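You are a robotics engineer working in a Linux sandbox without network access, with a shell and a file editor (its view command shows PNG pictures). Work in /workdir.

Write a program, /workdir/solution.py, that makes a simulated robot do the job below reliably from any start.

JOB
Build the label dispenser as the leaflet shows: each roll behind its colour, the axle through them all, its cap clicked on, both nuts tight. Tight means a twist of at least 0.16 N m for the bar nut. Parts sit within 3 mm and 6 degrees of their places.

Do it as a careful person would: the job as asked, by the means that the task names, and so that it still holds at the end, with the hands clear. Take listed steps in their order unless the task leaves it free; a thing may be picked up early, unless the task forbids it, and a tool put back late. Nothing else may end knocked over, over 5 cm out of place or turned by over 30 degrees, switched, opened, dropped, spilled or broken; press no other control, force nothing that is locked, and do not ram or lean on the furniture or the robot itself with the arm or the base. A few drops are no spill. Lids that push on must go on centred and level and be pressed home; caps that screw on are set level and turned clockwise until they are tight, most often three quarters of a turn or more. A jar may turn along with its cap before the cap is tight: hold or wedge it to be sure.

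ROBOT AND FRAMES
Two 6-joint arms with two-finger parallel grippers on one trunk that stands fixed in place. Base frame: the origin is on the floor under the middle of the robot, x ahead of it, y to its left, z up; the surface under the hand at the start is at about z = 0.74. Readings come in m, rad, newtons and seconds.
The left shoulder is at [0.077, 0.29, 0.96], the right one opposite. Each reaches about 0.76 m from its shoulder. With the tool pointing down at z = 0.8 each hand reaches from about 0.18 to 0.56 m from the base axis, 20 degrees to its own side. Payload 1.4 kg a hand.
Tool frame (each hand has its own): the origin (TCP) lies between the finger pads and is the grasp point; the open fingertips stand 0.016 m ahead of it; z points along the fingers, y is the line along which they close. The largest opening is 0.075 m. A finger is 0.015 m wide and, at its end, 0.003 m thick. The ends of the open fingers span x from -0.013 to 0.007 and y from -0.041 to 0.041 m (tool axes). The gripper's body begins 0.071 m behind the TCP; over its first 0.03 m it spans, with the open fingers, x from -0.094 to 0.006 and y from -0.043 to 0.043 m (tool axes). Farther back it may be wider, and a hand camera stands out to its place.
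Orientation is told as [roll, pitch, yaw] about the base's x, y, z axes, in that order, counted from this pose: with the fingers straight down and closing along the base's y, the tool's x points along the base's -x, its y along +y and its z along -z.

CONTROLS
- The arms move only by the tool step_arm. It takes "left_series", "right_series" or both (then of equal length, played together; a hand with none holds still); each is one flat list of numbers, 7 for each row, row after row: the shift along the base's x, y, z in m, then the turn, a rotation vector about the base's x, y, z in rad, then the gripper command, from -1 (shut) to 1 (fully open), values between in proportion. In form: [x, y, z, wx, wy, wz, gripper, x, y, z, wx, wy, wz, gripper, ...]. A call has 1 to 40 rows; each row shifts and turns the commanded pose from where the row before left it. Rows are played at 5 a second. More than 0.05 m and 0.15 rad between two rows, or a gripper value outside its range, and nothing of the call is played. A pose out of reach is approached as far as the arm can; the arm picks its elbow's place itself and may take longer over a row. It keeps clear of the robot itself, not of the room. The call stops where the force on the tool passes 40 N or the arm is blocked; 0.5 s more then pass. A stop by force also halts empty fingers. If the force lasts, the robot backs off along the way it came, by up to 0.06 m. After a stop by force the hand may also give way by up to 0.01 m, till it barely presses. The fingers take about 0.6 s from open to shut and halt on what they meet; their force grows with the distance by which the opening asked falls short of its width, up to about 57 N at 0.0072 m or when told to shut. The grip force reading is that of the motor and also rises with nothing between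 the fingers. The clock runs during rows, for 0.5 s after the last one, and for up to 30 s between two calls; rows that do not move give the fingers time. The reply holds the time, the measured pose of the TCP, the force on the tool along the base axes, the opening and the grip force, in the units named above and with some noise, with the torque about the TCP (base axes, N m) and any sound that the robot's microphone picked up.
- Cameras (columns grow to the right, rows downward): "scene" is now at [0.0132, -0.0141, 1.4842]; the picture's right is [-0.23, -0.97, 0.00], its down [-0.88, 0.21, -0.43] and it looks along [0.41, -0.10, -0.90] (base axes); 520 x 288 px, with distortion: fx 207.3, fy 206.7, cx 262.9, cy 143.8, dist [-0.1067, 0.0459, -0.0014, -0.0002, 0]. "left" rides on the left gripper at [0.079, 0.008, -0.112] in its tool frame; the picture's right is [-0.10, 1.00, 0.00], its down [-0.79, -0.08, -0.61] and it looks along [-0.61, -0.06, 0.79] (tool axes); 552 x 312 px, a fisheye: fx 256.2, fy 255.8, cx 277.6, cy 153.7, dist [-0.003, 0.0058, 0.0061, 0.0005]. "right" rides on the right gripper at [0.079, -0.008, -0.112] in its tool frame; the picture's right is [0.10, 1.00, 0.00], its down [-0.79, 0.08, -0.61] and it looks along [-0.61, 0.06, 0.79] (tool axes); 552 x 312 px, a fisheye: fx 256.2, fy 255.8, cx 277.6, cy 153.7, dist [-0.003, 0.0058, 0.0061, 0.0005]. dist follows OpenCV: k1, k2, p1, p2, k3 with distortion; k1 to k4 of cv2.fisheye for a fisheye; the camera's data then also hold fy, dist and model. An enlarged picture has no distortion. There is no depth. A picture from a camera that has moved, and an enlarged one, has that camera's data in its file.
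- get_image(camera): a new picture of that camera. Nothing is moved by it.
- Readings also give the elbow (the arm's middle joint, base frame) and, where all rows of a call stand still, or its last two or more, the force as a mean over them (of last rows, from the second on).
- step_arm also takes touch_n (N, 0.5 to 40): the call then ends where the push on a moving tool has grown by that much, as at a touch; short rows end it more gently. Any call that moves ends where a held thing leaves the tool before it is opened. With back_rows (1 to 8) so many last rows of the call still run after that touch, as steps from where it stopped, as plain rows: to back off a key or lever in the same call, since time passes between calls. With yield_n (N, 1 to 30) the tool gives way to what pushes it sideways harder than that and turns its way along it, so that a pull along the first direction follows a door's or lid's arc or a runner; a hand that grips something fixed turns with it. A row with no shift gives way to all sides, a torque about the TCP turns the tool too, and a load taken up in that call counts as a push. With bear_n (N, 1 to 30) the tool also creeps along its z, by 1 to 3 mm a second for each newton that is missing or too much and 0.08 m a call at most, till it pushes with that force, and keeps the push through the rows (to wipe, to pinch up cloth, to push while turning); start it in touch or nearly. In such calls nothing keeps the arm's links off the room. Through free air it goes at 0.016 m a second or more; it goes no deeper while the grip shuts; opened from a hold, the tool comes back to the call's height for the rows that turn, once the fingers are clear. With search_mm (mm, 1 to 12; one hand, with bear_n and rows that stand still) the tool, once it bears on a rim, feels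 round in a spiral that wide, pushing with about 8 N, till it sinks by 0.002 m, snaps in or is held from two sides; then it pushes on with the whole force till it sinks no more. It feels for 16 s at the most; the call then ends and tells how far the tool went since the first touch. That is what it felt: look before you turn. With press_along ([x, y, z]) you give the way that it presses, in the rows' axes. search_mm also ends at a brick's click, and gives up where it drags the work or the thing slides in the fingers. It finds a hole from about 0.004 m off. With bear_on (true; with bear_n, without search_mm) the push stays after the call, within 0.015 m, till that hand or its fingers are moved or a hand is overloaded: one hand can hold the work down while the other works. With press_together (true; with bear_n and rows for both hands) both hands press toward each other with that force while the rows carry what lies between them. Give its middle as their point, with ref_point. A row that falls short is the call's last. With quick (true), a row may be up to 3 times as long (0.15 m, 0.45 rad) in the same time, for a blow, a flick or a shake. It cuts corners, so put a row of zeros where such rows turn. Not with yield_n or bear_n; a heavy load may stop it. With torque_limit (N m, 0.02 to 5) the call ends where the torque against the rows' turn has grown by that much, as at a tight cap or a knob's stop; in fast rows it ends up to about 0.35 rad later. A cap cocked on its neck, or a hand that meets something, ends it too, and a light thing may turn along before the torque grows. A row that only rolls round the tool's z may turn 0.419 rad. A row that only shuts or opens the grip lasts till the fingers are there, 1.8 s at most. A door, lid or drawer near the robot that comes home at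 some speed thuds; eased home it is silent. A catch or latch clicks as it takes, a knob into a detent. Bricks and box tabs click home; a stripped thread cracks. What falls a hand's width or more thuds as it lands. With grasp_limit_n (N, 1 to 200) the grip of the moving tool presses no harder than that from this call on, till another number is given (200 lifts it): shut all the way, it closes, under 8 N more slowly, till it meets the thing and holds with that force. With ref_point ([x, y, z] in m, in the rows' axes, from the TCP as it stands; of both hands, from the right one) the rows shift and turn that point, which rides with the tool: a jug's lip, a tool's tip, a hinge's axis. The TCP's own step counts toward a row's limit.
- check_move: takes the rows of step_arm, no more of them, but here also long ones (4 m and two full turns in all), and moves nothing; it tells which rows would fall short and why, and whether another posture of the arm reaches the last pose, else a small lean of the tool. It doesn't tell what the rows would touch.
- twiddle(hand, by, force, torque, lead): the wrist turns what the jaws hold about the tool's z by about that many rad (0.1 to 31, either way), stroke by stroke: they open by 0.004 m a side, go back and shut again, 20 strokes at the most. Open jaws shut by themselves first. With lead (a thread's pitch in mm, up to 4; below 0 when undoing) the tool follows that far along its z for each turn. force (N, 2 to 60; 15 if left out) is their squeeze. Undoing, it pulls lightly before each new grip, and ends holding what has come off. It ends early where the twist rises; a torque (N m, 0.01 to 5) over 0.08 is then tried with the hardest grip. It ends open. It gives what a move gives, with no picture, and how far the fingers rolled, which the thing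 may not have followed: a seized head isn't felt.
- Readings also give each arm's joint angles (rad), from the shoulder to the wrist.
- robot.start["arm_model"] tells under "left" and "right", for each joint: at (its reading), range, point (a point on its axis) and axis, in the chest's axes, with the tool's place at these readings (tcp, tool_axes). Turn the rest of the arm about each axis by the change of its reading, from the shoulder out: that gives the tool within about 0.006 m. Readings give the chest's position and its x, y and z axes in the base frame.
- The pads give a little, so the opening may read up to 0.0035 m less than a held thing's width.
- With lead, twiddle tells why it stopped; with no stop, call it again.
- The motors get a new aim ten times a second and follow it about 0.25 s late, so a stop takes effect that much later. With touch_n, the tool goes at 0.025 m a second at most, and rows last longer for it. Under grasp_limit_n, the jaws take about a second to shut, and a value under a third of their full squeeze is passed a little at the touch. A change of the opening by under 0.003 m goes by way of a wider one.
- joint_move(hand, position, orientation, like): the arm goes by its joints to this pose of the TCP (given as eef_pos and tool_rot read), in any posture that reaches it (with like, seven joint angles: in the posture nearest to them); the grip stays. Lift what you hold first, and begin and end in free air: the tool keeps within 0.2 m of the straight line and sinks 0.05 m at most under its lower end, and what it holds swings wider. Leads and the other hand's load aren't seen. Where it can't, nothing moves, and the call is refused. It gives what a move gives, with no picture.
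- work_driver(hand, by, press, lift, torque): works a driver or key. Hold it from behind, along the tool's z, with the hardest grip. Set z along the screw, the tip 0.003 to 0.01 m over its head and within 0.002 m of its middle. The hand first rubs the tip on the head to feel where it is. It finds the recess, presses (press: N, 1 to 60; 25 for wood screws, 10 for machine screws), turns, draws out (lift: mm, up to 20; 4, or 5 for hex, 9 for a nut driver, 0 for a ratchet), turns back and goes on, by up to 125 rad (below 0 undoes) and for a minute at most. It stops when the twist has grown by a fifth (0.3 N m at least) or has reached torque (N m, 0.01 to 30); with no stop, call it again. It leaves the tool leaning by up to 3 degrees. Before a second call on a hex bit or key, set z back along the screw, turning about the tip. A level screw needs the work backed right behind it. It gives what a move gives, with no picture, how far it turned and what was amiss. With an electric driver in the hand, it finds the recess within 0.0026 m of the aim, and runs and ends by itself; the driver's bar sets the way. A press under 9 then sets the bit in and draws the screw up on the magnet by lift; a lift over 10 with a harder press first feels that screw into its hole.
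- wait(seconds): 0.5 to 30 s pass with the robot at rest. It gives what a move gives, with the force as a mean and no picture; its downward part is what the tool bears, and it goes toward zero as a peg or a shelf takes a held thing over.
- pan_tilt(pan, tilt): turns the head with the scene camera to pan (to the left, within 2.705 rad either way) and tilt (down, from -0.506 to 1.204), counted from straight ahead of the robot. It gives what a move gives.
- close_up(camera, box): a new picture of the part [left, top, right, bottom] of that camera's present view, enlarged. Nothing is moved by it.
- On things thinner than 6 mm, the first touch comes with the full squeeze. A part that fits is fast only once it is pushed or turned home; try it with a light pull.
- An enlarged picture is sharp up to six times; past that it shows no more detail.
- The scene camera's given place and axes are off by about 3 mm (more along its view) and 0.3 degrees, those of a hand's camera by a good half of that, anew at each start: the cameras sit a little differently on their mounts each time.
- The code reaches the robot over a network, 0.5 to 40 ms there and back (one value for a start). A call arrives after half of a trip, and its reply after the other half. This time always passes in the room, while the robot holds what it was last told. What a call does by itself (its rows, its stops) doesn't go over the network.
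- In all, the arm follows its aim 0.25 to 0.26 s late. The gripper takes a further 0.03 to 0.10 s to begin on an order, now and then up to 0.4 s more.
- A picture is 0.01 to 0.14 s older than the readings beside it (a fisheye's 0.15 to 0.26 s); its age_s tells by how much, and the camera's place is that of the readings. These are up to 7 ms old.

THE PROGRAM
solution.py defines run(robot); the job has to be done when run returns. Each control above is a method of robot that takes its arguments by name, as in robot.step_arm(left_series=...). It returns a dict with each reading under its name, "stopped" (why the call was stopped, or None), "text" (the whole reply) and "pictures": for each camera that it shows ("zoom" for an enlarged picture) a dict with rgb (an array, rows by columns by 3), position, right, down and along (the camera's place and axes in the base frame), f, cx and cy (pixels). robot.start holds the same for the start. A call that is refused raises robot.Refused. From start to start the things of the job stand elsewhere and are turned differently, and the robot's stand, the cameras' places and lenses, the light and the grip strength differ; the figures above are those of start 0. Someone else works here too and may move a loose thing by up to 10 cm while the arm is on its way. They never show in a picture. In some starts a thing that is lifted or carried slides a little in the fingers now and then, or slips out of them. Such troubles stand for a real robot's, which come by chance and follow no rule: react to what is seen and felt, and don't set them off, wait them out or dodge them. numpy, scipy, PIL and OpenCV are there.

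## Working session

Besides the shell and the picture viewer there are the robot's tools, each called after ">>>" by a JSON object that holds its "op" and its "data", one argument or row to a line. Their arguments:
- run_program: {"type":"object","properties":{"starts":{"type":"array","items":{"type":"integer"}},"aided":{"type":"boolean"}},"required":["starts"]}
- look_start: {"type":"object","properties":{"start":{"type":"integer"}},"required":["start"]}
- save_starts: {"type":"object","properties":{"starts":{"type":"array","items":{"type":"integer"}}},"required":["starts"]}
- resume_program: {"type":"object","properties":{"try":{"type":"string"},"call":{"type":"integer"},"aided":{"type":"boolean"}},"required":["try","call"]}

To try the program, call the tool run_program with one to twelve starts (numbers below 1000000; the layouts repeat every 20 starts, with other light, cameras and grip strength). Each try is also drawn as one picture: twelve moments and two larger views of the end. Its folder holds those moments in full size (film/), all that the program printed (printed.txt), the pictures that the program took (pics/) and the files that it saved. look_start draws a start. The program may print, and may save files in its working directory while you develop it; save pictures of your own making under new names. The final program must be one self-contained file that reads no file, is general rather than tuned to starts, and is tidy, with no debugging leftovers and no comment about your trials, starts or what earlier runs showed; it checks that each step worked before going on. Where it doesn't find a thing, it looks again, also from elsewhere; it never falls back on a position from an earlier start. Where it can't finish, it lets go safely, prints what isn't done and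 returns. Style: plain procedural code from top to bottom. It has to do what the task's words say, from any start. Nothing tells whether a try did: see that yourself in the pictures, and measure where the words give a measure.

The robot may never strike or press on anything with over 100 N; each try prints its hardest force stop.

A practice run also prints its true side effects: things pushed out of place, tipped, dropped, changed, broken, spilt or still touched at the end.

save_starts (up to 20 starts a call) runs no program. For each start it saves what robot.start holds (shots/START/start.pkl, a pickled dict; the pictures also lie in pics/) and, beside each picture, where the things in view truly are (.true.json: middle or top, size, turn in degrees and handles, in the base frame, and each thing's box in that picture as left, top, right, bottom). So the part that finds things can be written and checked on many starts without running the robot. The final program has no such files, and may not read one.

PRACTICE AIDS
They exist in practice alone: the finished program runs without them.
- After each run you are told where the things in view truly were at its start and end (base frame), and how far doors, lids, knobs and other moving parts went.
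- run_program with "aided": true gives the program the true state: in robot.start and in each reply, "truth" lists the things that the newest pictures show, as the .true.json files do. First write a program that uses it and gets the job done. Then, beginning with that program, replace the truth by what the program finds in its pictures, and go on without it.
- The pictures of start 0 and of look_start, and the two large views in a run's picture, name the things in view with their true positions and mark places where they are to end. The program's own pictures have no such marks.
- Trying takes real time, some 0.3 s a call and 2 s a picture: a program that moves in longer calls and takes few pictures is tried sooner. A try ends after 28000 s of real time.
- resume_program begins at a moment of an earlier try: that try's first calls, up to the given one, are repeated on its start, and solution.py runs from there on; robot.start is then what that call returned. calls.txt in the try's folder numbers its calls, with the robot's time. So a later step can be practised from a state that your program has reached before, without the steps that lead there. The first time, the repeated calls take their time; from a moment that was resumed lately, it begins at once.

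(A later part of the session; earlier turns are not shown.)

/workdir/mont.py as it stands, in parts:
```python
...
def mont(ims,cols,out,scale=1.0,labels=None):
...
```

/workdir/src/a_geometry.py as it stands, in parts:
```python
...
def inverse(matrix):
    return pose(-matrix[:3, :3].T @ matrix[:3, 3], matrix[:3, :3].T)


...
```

```bash
cd /workdir && cat src/d_vision.py src/e_motion.py src/dev.py exp1.py
```

```text
# ---------------------------------------------------------------- pictures and outlines

DIRECTIONS = 8


def lens_pixels(camera, points):
    """Where points appear in a camera's whole picture."""
    lens = ROBOT["lenses"][camera]
    x, y, z = apply(inverse(where(camera + " camera")), points).T
    radius = np.hypot(x, y) + 1e-9
    if lens["model"] == "fisheye":
        bent = np.arctan2(radius, z)
    else:
        slope = np.minimum(radius / np.maximum(z, 1e-3), 1.6)
        bent = slope * (1 + lens["dist"][0] * slope ** 2 + lens["dist"][1] * slope ** 4)
    return np.c_[x, y] * (lens["f"] * bent / radius)[:, None] + (lens["cx"], lens["cy"])


def prepare(camera, picture):
    """A view: the picture, with the nearest edge pixel of each direction for every pixel."""
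    image = cv2.GaussianBlur(np.log(picture["rgb"].astype(np.float32) + 30), (0, 0), 0.8)
    gradients = [cv2.Sobel(image, cv2.CV_32F, *order) * 250 for order in ((1, 0), (0, 1))]
    channel = np.hypot(*gradients).argmax(2)[..., None]
    across, down = [np.take_along_axis(gradient, channel, 2)[..., 0] for gradient in gradients]
    edges = cv2.Canny(across.astype(np.int16), down.astype(np.int16), 35, 70, L2gradient=True) > 0
    direction = np.arctan2(down, across) * DIRECTIONS / np.pi
    nearest = np.full((DIRECTIONS, *edges.shape, 2), -999, np.int16)
    for index in range(DIRECTIONS):
        mask = edges & (np.abs((direction - index + DIRECTIONS / 2) % DIRECTIONS - DIRECTIONS / 2) < 0.9)
        if mask.any():
            labels = cv2.distanceTransformWithLabels(np.uint8(~mask), cv2.DIST_L2, 5,
                                                     labelType=cv2.DIST_LABEL_PIXEL)[1]
            nearest[index] = np.argwhere(mask)[:, ::-1].astype(np.int16)[labels - 1]
    return {"camera": camera + " camera", "rgb": picture["rgb"], "image": image, "nearest": nearest,
            "f": picture["f"], "centre": np.array([picture["cx"], picture["cy"]]),
            "size": np.array(edges.shape[::-1])}


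def look(camera, points, margin=0.01):
    """An enlarged view that covers the points, with a margin in metres round them."""
    points = np.reshape(points, (-1, 3))
    pixels = lens_pixels(camera, (points[:, None] + box(*[(-margin, margin)] * 3)).reshape(-1, 3))
    size = np.array(ROBOT["lenses"][camera]["rgb"].shape[1::-1])
    low = np.clip(pixels.min(0), 0, size - 40)
    high = np.clip(pixels.max(0), low + 40, size)
    reply = ROBOT["robot"].close_up(camera=camera, box=[int(value) for value in (*low, *high)])
    picture = reply["pictures"]["zoom"]
    if camera in HANDS:
        ARMS[camera]["read"] = camera_pose(picture) @ inverse(FRAMES[camera + " camera"]["local"])
    return prepare(camera, picture)


def project(view, points):
    """Pixels of points that are given in the camera's axes."""
    return view["centre"] + view["f"] * points[..., :2] / np.maximum(points[..., 2:], 1e-3)


def inside(view, pixels, border=3):
    return ((pixels > border) & (pixels < view["size"] - 1 - border)).all(-1)


def behind(planes, eye, points, grow):
    """Which points a convex solid, grown by a margin, hides from the eye."""
    start = planes[:, :3] @ eye + planes[:, 3] - grow
    fall = start - (points @ planes[:, :3].T + planes[:, 3] - grow)
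    crossing = start / np.where(np.abs(fall) < 1e-12, 1e-12, fall)
    enter = np.where(fall >= 0, crossing, 0).max(1, initial=0)
    return enter < np.where(fall < 0, crossing, 1).min(1, initial=1)


def behind_arm(hand, eye, points):
    """Which points the links of an arm hide from the eye."""
    joints = chain(hand, ARMS[hand]["angles"])[2]
    links = [np.linspace(joints[k], joints[k + 1], count) for k, count in ((1, 8), (2, 8), (3, 3))]
    centres, rays = np.vstack(links) - eye, points - eye
    along = np.clip(rays @ centres.T / (rays ** 2).sum(1)[:, None], 0, 1)
    return (np.linalg.norm(along[..., None] * rays[:, None] - centres, axis=2) < 0.045).any(1)


def all_poses(mean):
    """The pose of every frame."""
    poses = {name: frame(name, mean)[0] for name in ("room", *HANDS)}
    while len(poses) < len(FRAMES) + 3:
        for name, entry in FRAMES.items():
            if name not in poses and entry["parent"] in poses:
                error = mean[entry["states"]]
                poses[name] = poses[entry["parent"]] @ entry["local"] @ pose(error[:3], turn(error[3:]))
    return poses


def unhidden(camera, points, poses, own=None):
    """Which points a camera sees past the parts, hands and arms."""
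    eye = poses[camera][:3, 3]
    hidden = np.zeros(len(points), bool)
    for name, entry in FRAMES.items():
        if entry.get("lost") and name != own:
            continue
        into = inverse(poses[name])
        local_eye, local_points = apply(into, eye), apply(into, points)
        for planes in SHAPES[entry["kind"]]["planes"]:
            hidden |= behind(planes, local_eye, local_points, -0.0002 if name == own else 0.0003)
    if camera == "scene camera":
        hidden |= behind_arm("left", eye, points) | behind_arm("right", eye, points)
    return ~hidden


def outline(name, eye):
    """A part's edges and the outlines of its round faces, for an eye given in the part's axes."""
    model = SHAPES[FRAMES[name]["kind"]]
    edges = [model["edges"]]
    for matrix, radius, start, end in model["rounds"]:
        x, y, _ = apply(inverse(matrix), eye)
        if np.hypot(x, y) > 1.5 * radius:
            for side in (-1, 1):
                angle = np.arctan2(y, x) + side * np.arccos(radius / np.hypot(x, y))
                ends = [(radius * np.cos(angle), radius * np.sin(angle), z) for z in (start, end)]
                edges.append(placed(matrix, polyline(ends, 0.002 if end - start < 0.05 else 0.003)))
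    return np.vstack(edges)


def expected_edges(view, name, poses):
    """Pixel, normal and the pixel's change with the part's twist, for each visible edge sample."""
    camera, part = poses[view["camera"]], poses[name]
    edges = placed(part, outline(name, apply(inverse(part), camera[:3, 3])))
    seen = placed(inverse(camera), edges)
    pixels = project(view, seen[:, :3])
    along = project(view, seen[:, :3] + 1e-4 * seen[:, 3:]) - pixels
    keep = inside(view, pixels) & (seen[:, 2] > 0.03)
    keep &= np.linalg.norm(along, axis=1) * seen[:, 2] > 2e-5 * view["f"]
    keep[keep] = unhidden(view["camera"], edges[keep, :3], poses, name)
    points, seen, pixels, along = edges[keep, :3], seen[keep, :3], pixels[keep], unit(along[keep])
    slopes = camera[:3, :2].T - (seen[:, :2] / seen[:, 2:])[..., None] * camera[:3, 2]
    slopes *= (view["f"] / seen[:, 2])[:, None, None]
    change = np.concatenate([slopes, np.cross(points[:, None], slopes)], axis=2)
    return pixels, along[:, ::-1] * (-1, 1), change


def nearest_edges(view, pixels, normals):
    """For pixels of any shape (..., samples, 2): the way to the nearest edge of the same direction."""
    index = np.round(np.arctan2(normals[:, 1], normals[:, 0]) * DIRECTIONS / np.pi).astype(int)
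    column, row = np.moveaxis(np.clip(np.round(pixels), 0, view["size"] - 1).astype(int), -1, 0)
    return view["nearest"][index % DIRECTIONS, row, column] - pixels


def fine_edges(view, pixels, normals, reach):
    """The distance along each normal to the edge there, to a fraction of a pixel, or NaN."""
    steps = np.arange(-reach - 1.5, reach + 1.6, 0.5)
    profile = 0
    for aside in (-1.5, 0, 1.5):
        grid = (pixels + aside * normals[:, ::-1] * (-1, 1))[:, None] + steps[:, None] * normals[:, None]
        profile = profile + cv2.remap(view["image"], grid.astype(np.float32), None, cv2.INTER_LINEAR,
                                      borderMode=cv2.BORDER_REPLICATE) / 3
    profile = np.exp(0.5 * profile)
    contrast = np.linalg.norm(profile[:, 4:] - profile[:, :-4], axis=2)
    before, middle, after, steps = contrast[:, :-2], contrast[:, 1:-1], contrast[:, 2:], steps[3:-3]
    peaks = (middle >= before) & (middle > after) & (middle > 0.35)
    best = np.argmax(peaks * np.sqrt(middle) * np.exp(-(steps / reach) ** 2), axis=1)
    before, middle, after = [values[np.arange(len(best)), best] for values in (before, middle, after)]
    offsets = steps[best] + 0.25 * (before - after) / np.minimum(before - 2 * middle + after, -1e-6)
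    return np.where(peaks.any(1), offsets, np.nan)


def search_outline(views, expected, changes):
    """Tries many poses from the prior, slides each onto the nearest edges, and returns the best."""
    every = [slice(None, None, 1 + len(pixels) // 160) for pixels, _, _ in expected]
    size = changes[0].shape[2]
    spread = max(np.sqrt(np.mean(np.square(change).sum((1, 2)))) for change in changes if len(change))
    guesses = ROBOT["random"].normal(size=(int(np.clip(spread * 12, 30, 300)), size)) * 1.2
    guesses[0] = 0
    for width in np.geomspace(np.clip(spread / 2, 2, 10), 1.2, 9):
        information, pull, score = np.eye(size), -guesses, -0.3 * np.square(guesses).sum(1)
        for view, (pixels, normals, _), change, some in zip(views, expected, changes, every):
            pixels, normals, change = pixels[some], normals[some], change[some]
            ways = nearest_edges(view, pixels + np.einsum("nij,gj->gni", change, guesses), normals)
            weights = 1 / (1 + np.square(ways).sum(2) / width ** 2) ** 2
            slopes = np.einsum("ni,nij->nj", normals, change)
            information = information + (weights[..., None] * slopes).transpose(0, 2, 1) @ slopes / width ** 2
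            pull = pull + (weights * (ways * normals).sum(2)) @ slopes / width ** 2
            score = score + np.sqrt(weights).sum(1)
        best = guesses[np.argmax(score)]
        guesses = guesses + np.linalg.solve(information, pull[..., None])[..., 0]
    return best


def fit(name, views, least=0.5):
    """Fits a part's outline to the views and updates the filter; tells whether the part was found."""
    mean, cov = BELIEF["mean"], BELIEF["cov"]
    relative = np.vstack([frame(name, mean)[1] - frame(view["camera"], mean)[1] for view in views])
    variances, axes = np.linalg.eigh(relative @ cov @ relative.T)
    axes = axes[:, variances > 1e-12] / np.sqrt(variances[variances > 1e-12])
    gain = cov @ relative.T @ axes
    motions = (relative @ gain).reshape(len(views), 6, -1)
    guess = np.zeros(gain.shape[1])
    for reach in (None, 4, 2.5, 2):
        poses = all_poses(mean + gain @ guess)
        expected = [expected_edges(view, name, poses) for view in views]
        changes = [change @ motion for (_, _, change), motion in zip(expected, motions)]
        if sum(map(len, changes)) < 15:
            return False
        if reach is None:
            guess = search_outline(views, expected, changes)
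            continue
        offsets, slopes, weights = [], [], []
        for view, (pixels, normals, _), change in zip(views, expected, changes):
            if len(pixels):
                offsets.append(fine_edges(view, pixels, normals, reach))
                slopes.append(np.einsum("ni,nij->nj", normals, change))
                weights.append(np.full(len(pixels), min(2.0, 150 / len(pixels))))
        offsets, slopes, weights = np.concatenate(offsets), np.vstack(slopes), np.concatenate(weights)
        found, offsets = ~np.isnan(offsets), np.nan_to_num(offsets)
        step = np.zeros_like(guess)
        for _ in range(4):
            trust = weights * found / (1 + np.square((offsets - slopes @ step) / (0.3 * reach)))
            information = np.eye(len(guess)) + (slopes.T * trust) @ slopes
            step = np.linalg.solve(information, slopes.T @ (trust * offsets) - guess)
        guess = guess + step
    share = np.mean(found & (np.abs(offsets - slopes @ step) < 1.0))
    FRAMES[name]["match"] = {"share": share, "count": len(found), "surprise": np.linalg.norm(guess)}
    if share < least or np.linalg.norm(guess) > 7:
        return False
    BELIEF["mean"] = mean + gain @ guess
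    BELIEF["cov"] = cov - gain @ (np.eye(len(guess)) - np.linalg.inv(information)) @ gain.T
    return True


def corners_of(name):
    return apply(where(name), np.vstack(SHAPES[FRAMES[name]["kind"]]["corners"]))


# ---------------------------------------------------------------- moving the arms

def play(hand, steps, settle=1, **options):
    """Plays rows of shift and turn, keeping track of the commanded pose; tells why it stopped."""
    arm = ARMS[hand]
    steps = list(steps) + [np.zeros(6)] * settle
    grip = 2 * arm["opening"] / MAX_OPENING - 1
    for first in range(0, len(steps), 40):
        rows = steps[first:first + 40]
        series = [float(value) for row in rows for value in (*row, grip)]
        reply = ROBOT["robot"].step_arm(**{hand + "_series": series}, **options)
        note_readings(reply)
        for row in rows:
            arm["aim"] = pose(arm["aim"][:3, 3] + row[:3], turn(row[3:]) @ arm["aim"][:3, :3])
        if reply["stopped"]:
            arm["aim"] = arm["read"]
            return reply["stopped"]
    return None


def equal_steps(change, step=0.02):
    count = int(max(np.linalg.norm(change[:3]) / step, np.linalg.norm(change[3:]) / (4 * step))) + 1
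    return [change / count] * count


def move(hand, goal, step=0.03, **options):
    """Takes the tool to a true pose on a straight line, turning the way that the joints allow."""
    arm = ARMS[hand]
    reading, angles, room = reading_for(hand, goal)
    if room < 0:
        raise Trouble(f"the {hand} hand does not reach its goal")
    change = difference(reading, arm["aim"])
    if np.linalg.norm(change[3:]) < 1.5:
        return play(hand, equal_steps(change, step), **options)
    middle = pose(arm["aim"][:3, 3] + change[:3] / 2, chain(hand, (angles + arm["angles"]) / 2)[0][:3, :3])
    halves = difference(middle, arm["aim"]), difference(reading, middle)
    return play(hand, equal_steps(halves[0], step) + equal_steps(halves[1], step), **options)


def nudge(hand, goal, step=0.005, **options):
    """Shifts the command by what the tool still lacks of a true pose."""
    return play(hand, equal_steps(difference(goal, where(hand)), step), **options)


def set_opening(hand, opening, **options):
    ARMS[hand]["opening"] = min(opening, MAX_OPENING)
    return play(hand, [], settle=2, **options)


# ---- development hooks
import time as _time, pickle as _pickle, os as _os
np.set_printoptions(precision=2, suppress=True, linewidth=200)
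_LOG = open('log.txt', 'w')
_N = {'calls': 0, 'fit': 0}
def log(*a):
    print(*a, file=_LOG, flush=True)
def mm(v):
    v = np.asarray(v, float)
    return np.r_[v[:3] * 1e3, np.degrees(v[3:])].round(2)
def pm(T):
    return mm(difference(T, pose()))
class _Counted:
    def __init__(s, robot): s._r = robot; s.start = robot.start; s.Refused = robot.Refused
    def __getattr__(s, k):
        f = getattr(s._r, k)
        def g(**kw):
            r = f(**kw); _N['calls'] += 1
            if 'truth' in r: ROBOT['truth'] = r['truth']
            if k not in ('close_up', 'get_image'):
                h = kw.get('hand') or ('left' if 'left_series' in kw else 'right')
                extra = [l for l in r['text'].split('\n') if not l.startswith(('t:', 'left_', 'right_', 'chest', 'head pan', 'left joints', 'right joints'))]
                n = len(kw.get(h + '_series', [])) // 7
                tot = np.reshape(kw.get(h + '_series', [0] * 7), (-1, 7)).sum(0)
                log(f"#{_N['calls']} t={r.get('t')} {k} {h} n={n} d={mm(tot[:6])}", {a: b for a, b in kw.items() if 'series' not in a and a != 'hand'} or '', 'p', r.get(h + '_eef_pos'), 'F', r.get(h + '_wrist_force'), 'M', r.get(h + '_moment'), 'gap', r.get(h + '_finger_gap'), ' | '.join(extra))
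            return r
        return g
_set_up = set_up
def set_up(robot):
    _set_up(_Counted(robot))
_fit = fit
def overlay(view, name, poses, col, im):
    px = expected_edges(view, name, poses)[0]
    for u, v in px: cv2.circle(im, (int(u * 16), int(v * 16)), 14, col, -1, cv2.LINE_AA, 4)
    return im
def fit(name, views, *a, **k):
    before = all_poses(BELIEF['mean']); FRAMES[name].pop('match', None); t0 = _time.time()
    ok = _fit(name, views, *a, **k)
    after = all_poses(BELIEF['mean']); _N['fit'] += 1
    m = FRAMES[name].get('match', {})
    c = views[0]['camera']
    d = difference(before[c] @ inverse(after[c]) @ after[name], before[name])
    log(f"   fit{_N['fit']} {name} {[v['camera'][0] for v in views]} {'ok' if ok else 'FAIL'}", {a: round(float(b), 2) for a, b in m.items()}, 'moved', mm(d), f'{_time.time() - t0:.2f}s')
    _os.makedirs('fits', exist_ok=True)
    for i, v in enumerate(views):
        im = np.ascontiguousarray(v['rgb'][..., ::-1])
        overlay(v, name, after, (0, 255, 0) if ok else (0, 0, 255), im)
        cv2.imwrite(f"fits/{_N['fit']:04d}_{i}.jpg", im)
    return ok
def snap(tag):
    _pickle.dump(({k: v for k, v in ROBOT.items() if k != 'robot'}, ARMS, FRAMES, BELIEF), open(f'snap_{tag}.pkl', 'wb'))
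    log('SNAP', tag, 'call', _N['calls'])
def restore(robot, path):
    a, b, c, d = _pickle.load(open(path, 'rb'))
    for t, v in ((ROBOT, a), (ARMS, b), (FRAMES, c), (BELIEF, d)):
        t.clear(); t.update(v)
    ROBOT['robot'] = _Counted(robot)
def truth_parts(robot):
    T = robot.start['truth']
    bar = [t for t in T if t['name'] == 'guide bar'][0]['centre']
    O = np.array([bar[0] - 0.137, bar[1], 0.771])
    set_frame('base', 'room', pose(O), [0.003, 0.003, 0.003, 1e-4, 1e-4, 0.01], 'base')
    n = 0
    for t in sorted(T, key=lambda t: t['centre'][1]):
        c = np.array(t['centre']) - O; s = [0.002, 0.002, 0.001, 0.01, 0.01, 0.01]
        if t['name'] in ('divider', 'end plate'):
            n += 1; set_frame(f'plate {n}', 'base', pose(c + 0.008 * Z), s, 'plate'); FRAMES[f'plate {n}']['dark'] = t['name'] == 'end plate'
        elif 'roll' in t['name']: set_frame(t['name'].split()[0] + ' roll', 'base', pose(c), s, 'roll')
        else:
            k = {'axle': 'axle', 'guide bar': 'bar', 'axle cap': 'cap'}[t['name']]; set_frame(k, 'base', pose(c), s, k)


def run(robot):
    set_up(robot); truth_parts(robot)
    keep=[]
    def base_look(h):
        v=look(h,corners_of('base'),0.0); fit('base',[v]); return v
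    def keepv(tag,v): keep.append((tag,{k:v[k] for k in('rgb','f','centre','camera')},all_poses(BELIEF['mean']),{h:ARMS[h]['gap'] for h in HANDS}))
    for h,s in(('left',1),('right',-1)): move(h,pose((0.25,0.48*s,0.97),downward()))
    base_look('scene')
    B=where('base')
    for h,s in(('left',1),('right',-1)):
        for p,r in(((0,0,0.16),(0,0,0)),((0.02,0.05*s,0.09),(-0.9*s,0,0)),((0.0,0.08*s,0.08),(0.7*s,-0.2,0)),((0.07,0.1*s,0.13),(0,0.1,0)),((0.0,0,0.04),(0,0,0))):
            move(h,B@pose(p,downward(*r)),settle=2); keepv('base',base_look(h))
        for o in(0.075,0.05,0.025,0.0):
            set_opening(h,o); play(h,[],settle=2); keepv('fing',look(h,apply(where(h),[(0,-.04,0.016),(0,.04,0.016),(0,0,-0.04)]),0.004))
        set_opening(h,0.075)
        move(h,B@pose((0,0,0.12),downward()))
        if h=='left':
            move(h,B@pose((-0.025,0.12,0.11),downward(1.1,-0.3)),settle=2); base_look(h)
            v=look(h,corners_of('plate 1')); fit('plate 1',[v]); keepv('plate',v)
        move(h,pose((0.25,0.48*s,0.97),downward()))
    move('right',B@pose((-0.02,-0.13,0.10),downward(1.57,-0.6)),settle=2); base_look('right')
    v=look('right',corners_of('plate 1')); fit('plate 1',[v]); keepv('plate',v)
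    for p,r in(((0.0,0.05,0.04),(0,0,0)),((0.0,0.05,0.04),(-1.57,0,0))):
        move('left',B@pose(np.add(p,0.06*Z),downward(*r)));move('left',B@pose(p,downward(*r)),settle=2); base_look('left')
        keepv('grip',look('right',apply(where('left'),box((-.1,.11),(-.05,.05),(0.016,-.14)))))
        keepv('grip',look('right',apply(where('left'),box((-.03,.01),(-.04,.04),(0.016,-.05)))))
        keepv('grip',look('scene',apply(where('left'),box((-.1,.11),(-.05,.05),(0.016,-.14)))))
    _pickle.dump(keep,open('keep.pkl','wb'))
    for h in HANDS: log(h,BELIEF['mean'][ARMS[h]['offset']]*1e3,BELIEF['mean'][ARMS[h]['sag']]*1e3,BELIEF['mean'][FRAMES[h+' camera']['states']]*1e3)
    log(pm(where('base')))
```

View /workdir/start0/pics/000_scene.png

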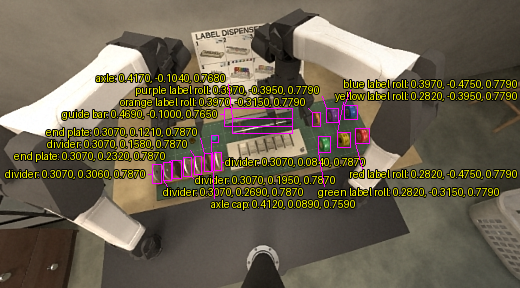

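```bash
cd /workdir && cat mont.py fm.py && cat runs/008_start3/log.txt | head -120 && ls runs/008_start3 && ls start0 start0/pics pics
```

```text
import sys,cv2,numpy as np,glob
def mont(ims,cols,out,scale=1.0,labels=None):
    ims=[cv2.resize(i,None,fx=scale,fy=scale,interpolation=cv2.INTER_CUBIC if scale>1 else cv2.INTER_AREA) if scale!=1 else i.copy() for i in ims]
    h=max(i.shape[0] for i in ims);w=max(i.shape[1] for i in ims)
    rows=(len(ims)+cols-1)//cols
    M=np.zeros((rows*h,cols*w,3),np.uint8)
    for k,i in enumerate(ims):
        if labels: cv2.putText(i,str(labels[k]),(3,14),0,0.5,(0,255,255),1,cv2.LINE_AA)
        M[k//cols*h:k//cols*h+i.shape[0],k%cols*w:k%cols*w+i.shape[1]]=i
    cv2.imwrite(out,M)
if __name__=='__main__':
    # mont.py run cols scale idx...
    run=glob.glob(f'/workdir/runs/{sys.argv[1]}_*')[0]
    fs=sorted(glob.glob(run+'/pics/*.png'),key=lambda f:(int(f.split('/')[-1].split('_')[0]),f))
    sel=[]
    for a in sys.argv[4:]:
        if ':' in a:
            p=[int(x) if x else None for x in a.split(':')]; sel+=fs[slice(*p)]
        else: sel.append(fs[int(a)])
    mont([cv2.imread(f) for f in sel],int(sys.argv[2]),'/workdir/tmp/m.png',float(sys.argv[3]),[f"{fs.index(f)} {f.split('/')[-1]}" for f in sel])
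    print(len(fs))
# fm.py run cols scale fitno...   montage of fit overlays
import sys,glob,cv2
from mont import mont
run=sorted(glob.glob(f'/workdir/runs/{sys.argv[1]}*'))[0]
fs=[]
for a in sys.argv[4:]:
    r=range(*[int(x) for x in a.split(':')]) if ':' in a else [int(a)]
    for n in r: fs+=sorted(glob.glob(f'{run}/fits/{n:04d}_*.jpg'))
mont([cv2.imread(f) for f in fs],int(sys.argv[2]),'/workdir/tmp/m.png',float(sys.argv[3]),[f.split('/')[-1][:-4] for f in fs])
#1 t=2.5 step_arm left n=10 d=[-57.12 234.58   0.65   0.72  -0.62   0.17]  p [0.2495, 0.4813, 0.9731] F [-2.8, -1.7, -1.7] M [0.03, 0.0, 0.01] gap 0.0749 
#2 t=3.9 step_arm right n=4 d=[-38.3  -64.6    3.95  -0.04  -0.73   0.29]  p [0.2505, -0.4825, 0.9729] F [-2.1, 0.6, -1.6] M [-0.07, 0.0, -0.04] gap 0.0749 
   fit1 base ['s'] ok {'share': 0.98, 'count': 530.0, 'surprise': 0.52} moved [-1.92  1.15  0.6   0.07 -0.    0.11] 0.05s
#4 t=8.3 step_arm left n=19 d=[  81.23 -482.17  -36.52   -1.1    -0.13    0.08]  p [0.3334, -0.002, 0.9372] F [-4.5, 3.8, -1.1] M [-0.03, -0.03, -0.05] gap 0.0749 
   fit2 base ['l'] ok {'share': 0.98, 'count': 525.0, 'surprise': 1.97} moved [-0.78 10.61 -4.76  1.87  1.5   1.4 ] 0.08s
#6 t=11.0 step_arm left n=10 d=[ 18.72  57.11 -75.82   1.66   1.7  -50.2 ]  p [0.3499, 0.055, 0.8613] F [2.9, -3.2, -0.6] M [0.0, 0.05, 0.0] gap 0.0749 
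   fit3 base ['l'] ok {'share': 0.98, 'count': 380.0, 'surprise': 0.88} moved [ 1.33 -0.86  0.45 -0.01  0.13  0.03] 0.07s
#8 t=14.9 step_arm left n=16 d=[-19.04  28.51 -10.71   1.64 -15.79  90.85]  p [0.3307, 0.0823, 0.849] F [2.3, -2.5, -0.5] M [-0.02, 0.0, -0.05] gap 0.0749 
   fit4 base ['l'] ok {'share': 0.99, 'count': 494.0, 'surprise': 1.57} moved [ 2.05  0.45 -1.74  0.2  -0.01  0.05] 0.04s
#10 t=17.3 step_arm left n=9 d=[ 67.69  21.46  53.19  -7.24  17.45 -39.28]  p [0.4003, 0.1053, 0.9044] F [-2.9, 0.9, -1.3] M [0.08, -0.01, 0.05] gap 0.0749 
   fit5 base ['l'] ok {'share': 0.98, 'count': 534.0, 'surprise': 1.23} moved [-0.7  -0.78 -0.45  0.16  0.15 -0.01] 0.06s
#12 t=19.7 step_arm left n=8 d=[ -68.88 -100.65  -91.83    0.51   -6.07   -0.01]  p [0.3291, 0.0043, 0.8123] F [-0.3, -0.6, 0.7] M [0.0, 0.04, -0.04] gap 0.0749 
   fit6 base ['l'] ok {'share': 0.97, 'count': 508.0, 'surprise': 1.01} moved [-0.03 -0.96  0.95 -0.11  0.03 -0.  ] 0.05s
#14 t=20.8 step_arm left n=2 d=[0. 0. 0. 0. 0. 0.]  p [0.3291, 0.0043, 0.8123] F [0.1, -0.2, 0.6] M [-0.02, 0.03, -0.02] gap 0.0749 
#15 t=21.7 step_arm left n=2 d=[0. 0. 0. 0. 0. 0.]  p [0.329, 0.0043, 0.8123] F [0.7, -0.1, 1.1] M [0.0, 0.07, -0.01] gap 0.0749 
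#17 t=22.9 step_arm left n=2 d=[0. 0. 0. 0. 0. 0.]  p [0.3294, 0.0044, 0.8121] F [-3.5, 3.1, -0.2] M [0.0, 0.05, -0.01] gap 0.05 
#18 t=23.8 step_arm left n=2 d=[0. 0. 0. 0. 0. 0.]  p [0.3294, 0.0044, 0.8121] F [-2.9, 1.6, 1.2] M [-0.04, 0.02, -0.04] gap 0.05 
#20 t=25.0 step_arm left n=2 d=[0. 0. 0. 0. 0. 0.]  p [0.3293, 0.0042, 0.811] F [1.7, -1.6, 0.7] M [-0.03, 0.03, 0.01] gap 0.0248 
#21 t=25.9 step_arm left n=2 d=[0. 0. 0. 0. 0. 0.]  p [0.3293, 0.0042, 0.811] F [2.0, -2.8, -0.4] M [-0.01, 0.05, -0.03] gap 0.0248 
#23 t=27.2 step_arm left n=2 d=[0. 0. 0. 0. 0. 0.]  p [0.3296, 0.0041, 0.8115] F [-2.8, 2.5, 0.6] M [-0.04, 0.0, -0.03] gap 0.0 
#24 t=28.1 step_arm left n=2 d=[0. 0. 0. 0. 0. 0.]  p [0.3296, 0.0041, 0.8115] F [-2.5, 2.7, 0.2] M [-0.02, -0.02, -0.03] gap 0.0 
#26 t=29.8 step_arm left n=2 d=[0. 0. 0. 0. 0. 0.]  p [0.3284, 0.0044, 0.8103] F [3.2, -3.2, -0.6] M [-0.04, 0.04, 0.0] gap 0.0749 
#27 t=31.1 step_arm left n=4 d=[-0.21 -0.04 81.1  -0.07 -0.   -0.  ]  p [0.3295, 0.0036, 0.8897] F [0.4, -0.1, -2.1] M [-0.03, 0.03, -0.04] gap 0.0749 
#28 t=34.0 step_arm left n=12 d=[-25.26 119.97 -10.62  11.   -16.63  61.89]  p [0.3041, 0.1239, 0.88] F [3.0, -2.1, 0.2] M [0.02, 0.07, -0.04] gap 0.0749 
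   fit7 base ['l'] ok {'share': 0.98, 'count': 398.0, 'surprise': 1.63} moved [ 0.82  2.71 -1.28  0.12 -0.06  0.23] 0.05s
   fit8 plate 1 ['l'] ok {'share': 0.65, 'count': 162.0, 'surprise': 1.03} moved [ 0.64 -0.58  0.3  -0.5   0.1   0.01] 0.06s
#31 t=37.7 step_arm left n=14 d=[-62.28 352.96  90.48 -13.44  15.99 -62.12]  p [0.2427, 0.4782, 0.9731] F [-1.6, -1.7, -1.0] M [0.08, 0.02, 0.03] gap 0.0749 
#32 t=42.0 step_arm right n=19 d=[ 81.21 482.32 -36.52   1.1   -0.13   0.09]  p [0.3327, 0.0026, 0.937] F [-4.6, -4.1, -0.4] M [0.0, -0.02, 0.04] gap 0.0749 
   fit9 base ['r'] ok {'share': 0.99, 'count': 548.0, 'surprise': 1.9} moved [-9.62  5.34 -2.01  0.57  0.92 -3.73] 0.09s
#34 t=44.6 step_arm right n=9 d=[ 13.51 -46.28 -71.79   0.29   0.09  47.94]  p [0.3447, -0.0449, 0.8644] F [1.5, 1.6, 0.0] M [-0.02, -0.02, -0.02] gap 0.0749 
   fit10 base ['r'] ok {'share': 0.98, 'count': 378.0, 'surprise': 1.03} moved [-0.93  1.61 -0.24  0.23 -0.06  0.05] 0.07s
#36 t=48.5 step_arm right n=16 d=[-16.39 -29.58 -11.06  -0.29 -12.62 -91.31]  p [0.3291, -0.0739, 0.8533] F [0.3, 0.9, -1.4] M [0.0, 0.02, 0.04] gap 0.0749 
   fit11 base ['r'] ok {'share': 1.0, 'count': 463.0, 'surprise': 1.23} moved [ 1.08 -0.23  1.35 -0.02 -0.04 -0.13] 0.07s
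#38 t=51.1 step_arm right n=9 d=[ 70.09 -17.99  51.95   6.12  15.48  40.01]  p [0.3999, -0.0916, 0.9054] F [-5.4, -2.8, -1.3] M [-0.02, -0.04, -0.02] gap 0.0749 
   fit12 base ['r'] ok {'share': 0.98, 'count': 509.0, 'surprise': 2.34} moved [-1.95 -3.46 -2.92 -0.4   0.29  0.05] 0.06s
#40 t=53.4 step_arm right n=8 d=[-70.97  99.82 -91.48  -0.16  -5.44   0.12]  p [0.3287, 0.0078, 0.8146] F [-1.4, -1.6, 1.6] M [0.01, 0.05, 0.06] gap 0.0749 
   fit13 base ['r'] ok {'share': 0.97, 'count': 512.0, 'surprise': 1.45} moved [-0.17  2.05  0.59  0.25 -0.06 -0.07] 0.04s
#42 t=54.5 step_arm right n=2 d=[0. 0. 0. 0. 0. 0.]  p [0.3287, 0.0078, 0.8146] F [-1.2, -1.1, 1.3] M [0.02, 0.05, 0.02] gap 0.0749 
#43 t=55.4 step_arm right n=2 d=[0. 0. 0. 0. 0. 0.]  p [0.3287, 0.0078, 0.8145] F [-2.0, -2.0, 1.7] M [0.01, 0.04, 0.03] gap 0.0749 
#45 t=56.6 step_arm right n=2 d=[0. 0. 0. 0. 0. 0.]  p [0.329, 0.0077, 0.8144] F [-3.7, -2.7, 0.5] M [-0.03, -0.02, 0.0] gap 0.05 
#46 t=57.5 step_arm right n=2 d=[0. 0. 0. 0. 0. 0.]  p [0.3291, 0.0078, 0.8144] F [-3.3, -3.4, 0.4] M [0.02, 0.03, 0.0] gap 0.05 
#48 t=58.8 step_arm right n=2 d=[0. 0. 0. 0. 0. 0.]  p [0.3287, 0.0073, 0.8131] F [-1.8, -2.0, -0.9] M [0.0, 0.0, -0.05] gap 0.0248 
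#49 t=59.7 step_arm right n=2 d=[0. 0. 0. 0. 0. 0.]  p [0.3287, 0.0074, 0.8131] F [-2.0, -1.8, 0.1] M [0.03, 0.01, 0.0] gap 0.0248 
#51 t=60.9 step_arm right n=2 d=[0. 0. 0. 0. 0. 0.]  p [0.3293, 0.0078, 0.8137] F [0.0, 0.2, 0.1] M [0.02, -0.01, -0.04] gap 0.0 
#52 t=61.8 step_arm right n=2 d=[0. 0. 0. 0. 0. 0.]  p [0.3293, 0.0078, 0.8137] F [0.4, -0.3, -0.3] M [0.0, -0.01, -0.01] gap 0.0 
#54 t=63.5 step_arm right n=2 d=[0. 0. 0. 0. 0. 0.]  p [0.3287, 0.0072, 0.813] F [1.2, 2.2, -0.1] M [-0.02, 0.01, -0.03] gap 0.0749 
#55 t=64.8 step_arm right n=4 d=[ 0.32  0.09 80.47  0.08 -0.03 -0.01]  p [0.329, 0.0092, 0.8927] F [-0.5, -0.2, -1.5] M [0.02, -0.02, 0.03] gap 0.0749 
#56 t=68.9 step_arm right n=18 d=[ -76.13 -484.24   76.25   -0.78   -1.21   -0.12]  p [0.2515, -0.4761, 0.971] F [-2.8, 2.4, -1.4] M [-0.04, 0.0, -0.04] gap 0.0749 
#57 t=72.8 step_arm right n=17 d=[ 55.79 353.28 -96.01  24.48 -25.12  88.83]  p [0.3064, -0.125, 0.8733] F [-2.5, -1.3, -0.2] M [-0.07, 0.04, -0.06] gap 0.0749 
   fit14 base ['r'] ok {'share': 0.91, 'count': 462.0, 'surprise': 1.51} moved [-0.58  0.06  0.28 -0.24  0.07 -0.07] 0.08s
   fit15 plate 1 ['r'] ok {'share': 0.78, 'count': 112.0, 'surprise': 2.21} moved [-0.62 -0.12 -0.03 -0.03 -0.1   0.2 ] 0.02s
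#60 t=76.9 step_arm left n=16 d=[  89.26 -419.91  -99.66    2.29   -0.54    0.37]  p [0.3323, 0.0551, 0.8742] F [-4.5, 3.3, 0.3] M [-0.02, -0.01, -0.01] gap 0.0749 
#61 t=78.4 step_arm left n=5 d=[  0.21   0.06 -60.46   0.03  -0.03  -0.01]  p [0.3321, 0.0568, 0.8141] F [-0.5, 0.2, 1.0] M [0.01, 0.04, 0.0] gap 0.0749 
   fit16 base ['l'] ok {'share': 0.97, 'count': 487.0, 'surprise': 0.63} moved [ 0.18 -0.63  0.02 -0.05  0.03 -0.01] 0.05s
#66 t=82.4 step_arm left n=15 d=[ -0.07   1.    61.07  -1.52   1.95 -89.92]  p [0.3329, 0.0583, 0.8734] F [2.7, -2.7, -0.7] M [-0.04, 0.02, 0.05] gap 0.0749 
#67 t=83.9 step_arm left n=5 d=[  0.12   0.01 -60.5    0.01   0.01   0.  ]  p [0.3332, 0.0584, 0.815] F [-4.5, 3.1, 1.6] M [0.03, 0.01, 0.06] gap 0.0749 
   fit17 base ['l'] ok {'share': 0.92, 'count': 406.0, 'surprise': 0.9} moved [ 0.24 -1.23 -0.04 -0.12  0.06 -0.15] 0.06s
left [ 17.3  -21.4   14.57 -40.42  -5.53 -17.4 ] [ 0.    1.11  1.03 11.91 10.17  0.  ] [ 1.12 -0.89 -2.71 -0.86  0.77  0.25]
right [ -5.57  -0.69  -3.63   2.33  16.09 -64.69] [ 0.    0.72  0.98 10.02  9.29  0.  ] [ 0.16  0.94 -0.72  0.44 -0.04 -0.37]
[332.84  -3.32 770.6   -0.     0.    -0.51]
calls.txt
film
film.png
fits
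keep.pkl
log.txt
pics
printed.txt
solution.py
pics:

start0:
pics

start0/pics:
000_left.json
000_left.png
000_right.json
000_right.png
000_scene.json
000_scene.png
```

```bash
cd /workdir && cat > kv.py <<'E'
import pickle,cv2,numpy as np,sys
from mont import mont
K=pickle.load(open('runs/008_start3/keep.pkl','rb'))
for i,k in enumerate(K): print(i,k[0],k[1]['camera'],k[1]['rgb'].shape,round(k[1]['f']),k[3])
idx=[int(a) for a in sys.argv[3:]]
mont([np.ascontiguousarray(K[i][1]['rgb'][...,::-1]) for i in idx],int(sys.argv[1]),'tmp/m.png',float(sys.argv[2]),idx)
E
python3 kv.py 3 1 5 6 7 8 9 19
```

```text
0 base left camera (552, 552, 3) 420 {'left': 0.0749, 'right': 0.0749}
1 base left camera (552, 552, 3) 476 {'left': 0.0749, 'right': 0.0749}
2 base left camera (552, 552, 3) 206 {'left': 0.0749, 'right': 0.0749}
3 base left camera (552, 552, 3) 351 {'left': 0.0749, 'right': 0.0749}
4 base left camera (552, 552, 3) 244 {'left': 0.0749, 'right': 0.0749}
5 fing left camera (552, 552, 3) 899 {'left': 0.0749, 'right': 0.0749}
6 fing left camera (552, 552, 3) 899 {'left': 0.05, 'right': 0.0749}
7 fing left camera (552, 552, 3) 899 {'left': 0.0248, 'right': 0.0749}
8 fing left camera (552, 552, 3) 899 {'left': 0.0, 'right': 0.0749}
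9 plate left camera (552, 552, 3) 1258 {'left': 0.0749, 'right': 0.0749}
10 base right camera (552, 552, 3) 426 {'left': 0.0749, 'right': 0.0749}
11 base right camera (552, 552, 3) 478 {'left': 0.0749, 'right': 0.0749}
12 base right camera (552, 552, 3) 245 {'left': 0.0749, 'right': 0.0749}
13 base right camera (552, 552, 3) 353 {'left': 0.0749, 'right': 0.0749}
14 base right camera (552, 552, 3) 236 {'left': 0.0749, 'right': 0.0749}
15 fing right camera (552, 552, 3) 900 {'left': 0.0749, 'right': 0.0749}
16 fing right camera (552, 552, 3) 900 {'left': 0.0749, 'right': 0.05}
17 fing right camera (552, 552, 3) 900 {'left': 0.0749, 'right': 0.0248}
18 fing right camera (552, 552, 3) 900 {'left': 0.0749, 'right': 0.0}
19 plate right camera (552, 552, 3) 2059 {'left': 0.0749, 'right': 0.0749}
20 grip right camera (552, 552, 3) 518 {'left': 0.0749, 'right': 0.0749}
21 grip right camera (552, 552, 3) 1479 {'left': 0.0749, 'right': 0.0749}
22 grip scene camera (289, 520, 3) 686 {'left': 0.0749, 'right': 0.0749}
23 grip right camera (552, 552, 3) 569 {'left': 0.0749, 'right': 0.0749}
24 grip right camera (552, 552, 3) 1434 {'left': 0.0749, 'right': 0.0749}
25 grip scene camera (289, 520, 3) 1010 {'left': 0.0749, 'right': 0.0749}
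```

View /workdir/tmp/m.png

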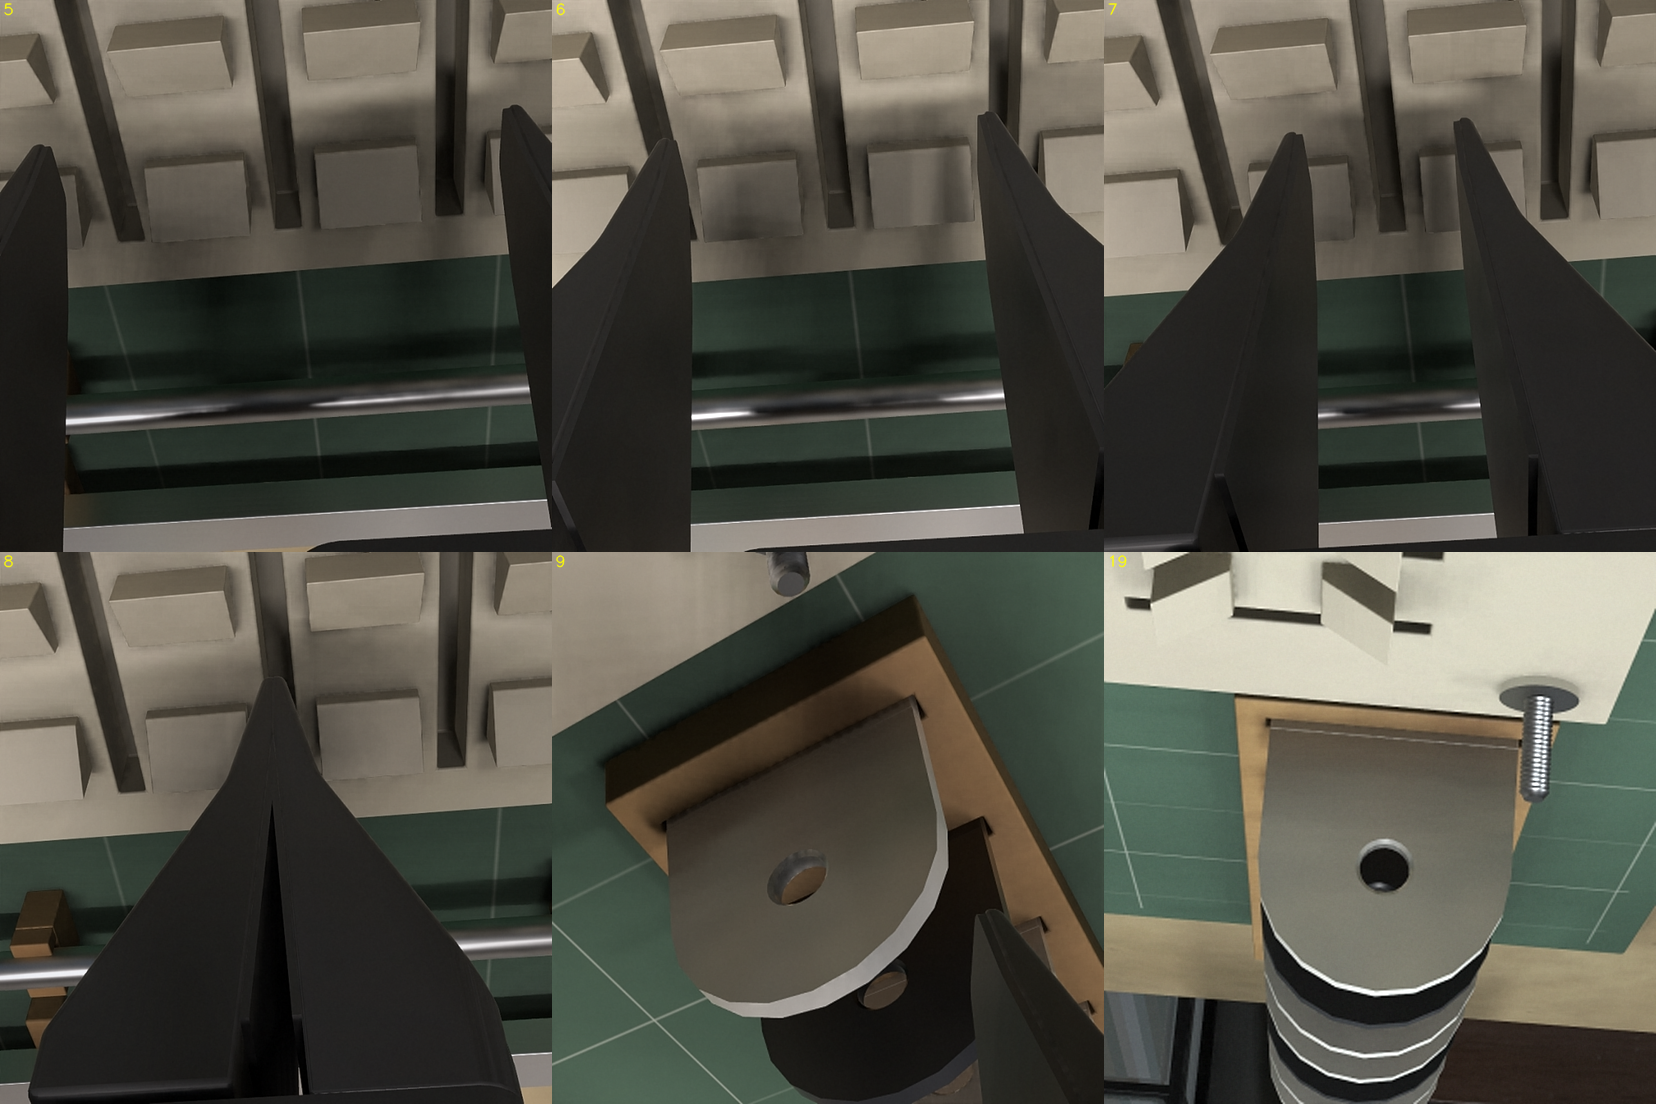

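```bash
cd /workdir && python3 kv.py 2 1.3 20 21 23 24 >/dev/null
```

```text
(no output)
```

View /workdir/tmp/m.png

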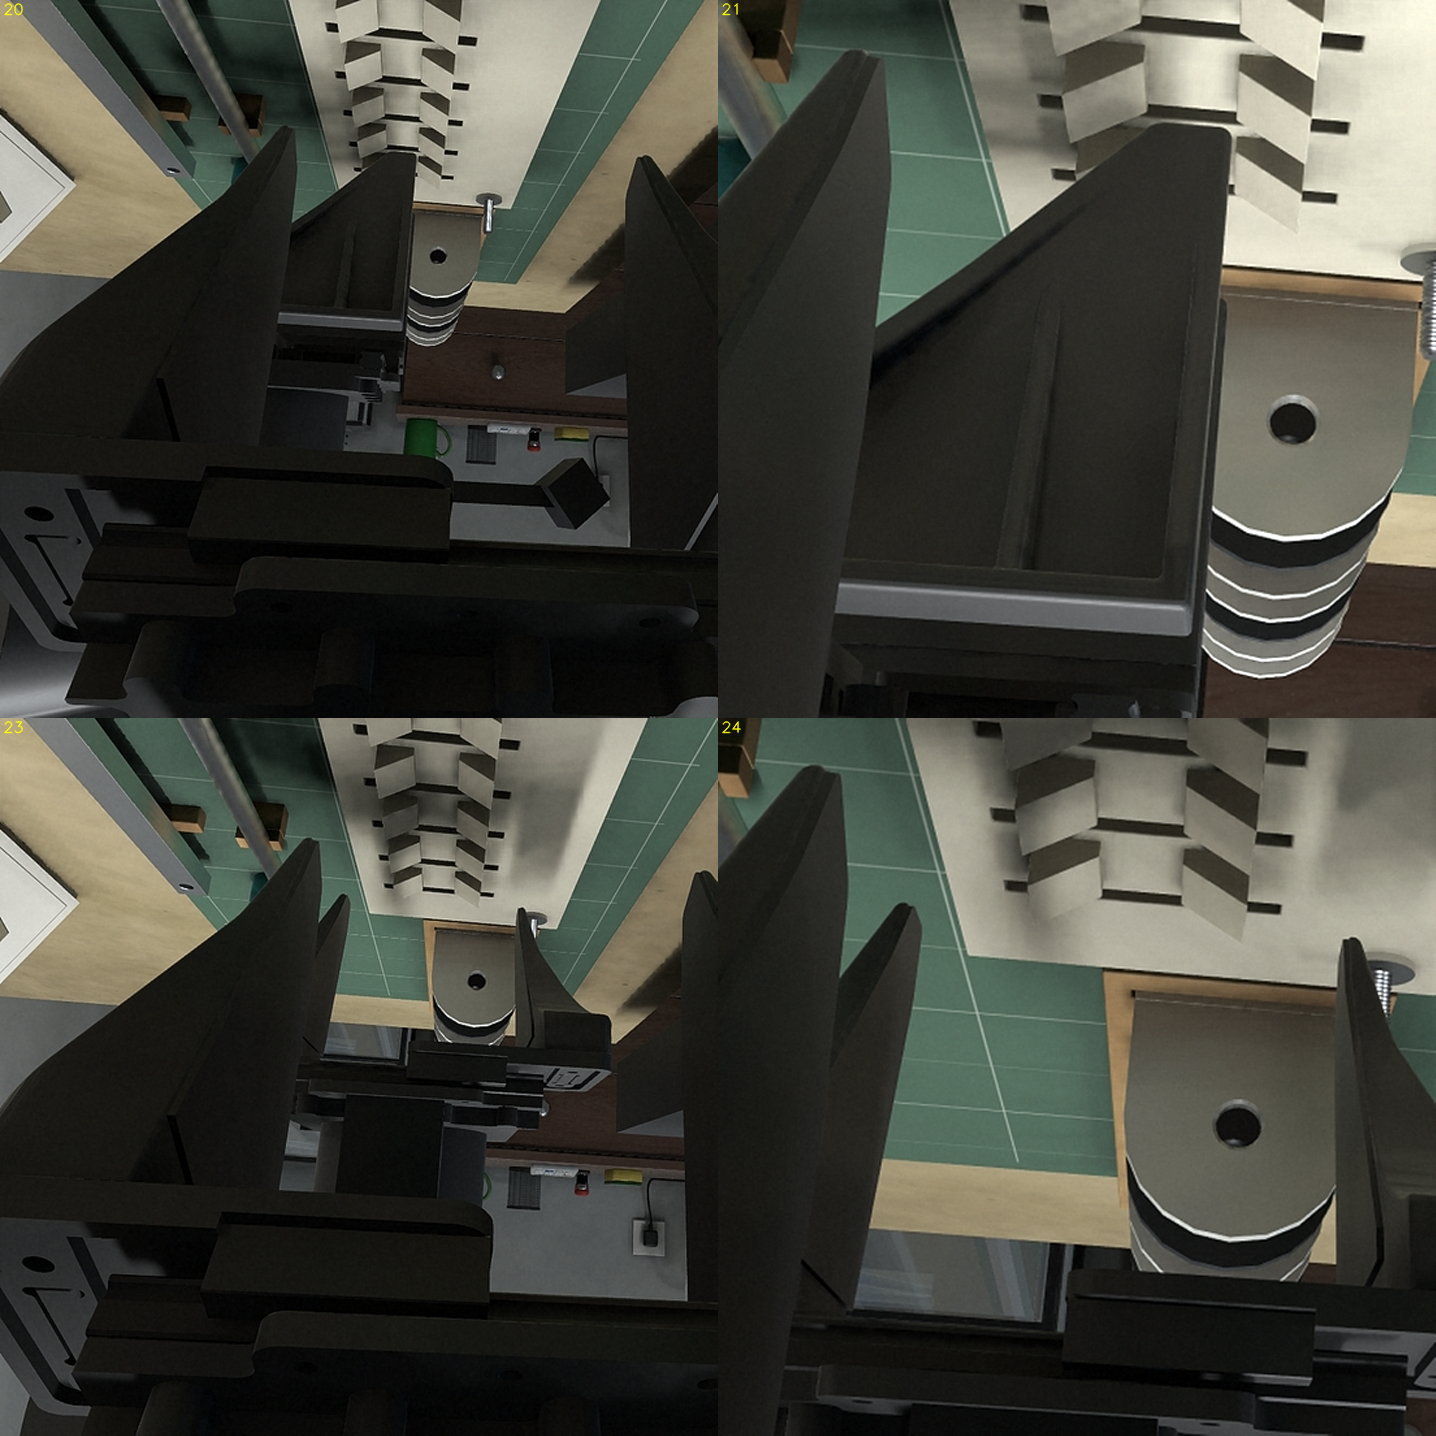

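```bash
cd /workdir && cat > fing.py <<'E'
import pickle,cv2,numpy as np,sys
from scipy.optimize import least_squares
exec(open('src/a_geometry.py').read()); exec(open('src/b_shapes.py').read()); exec(open('src/d_vision.py').read())
from mont import mont
K=pickle.load(open('runs/008_start3/keep.pkl','rb'))
V=[]
for i in (5,6,7,8,15,16,17,18):
    t,v,P,g=K[i]; h=v['camera'].split()[0]
    rgb=v['rgb'].astype(float); s=cv2.GaussianBlur(rgb,(0,0),0.7)
    V.append(dict(i=i,h=h,v=v,M=inverse(P[h])@P[v['camera']],gap=g[h]))
    print(i,(inverse(P[h])@P[v['camera']])[:3,3]*1e3)
mont([np.ascontiguousarray(cv2.convertScaleAbs(K[i][1]['rgb'][60:330,:,::-1],alpha=1.6)) for i in (6,7,16,17)],2,'tmp/m.png',1.5)
E
python3 fing.py
```

```text
5 [  79.99063968    8.25863703 -112.85707971]
6 [  79.99063968    8.25863703 -112.85707971]
7 [  79.99063968    8.25863703 -112.85707971]
8 [  79.99063968    8.25863703 -112.85707971]
15 [  78.78974437   -7.17631595 -113.04557408]
16 [  78.78974437   -7.17631595 -113.04557408]
17 [  78.78974437   -7.17631595 -113.04557408]
18 [  78.78974437   -7.17631595 -113.04557408]
```

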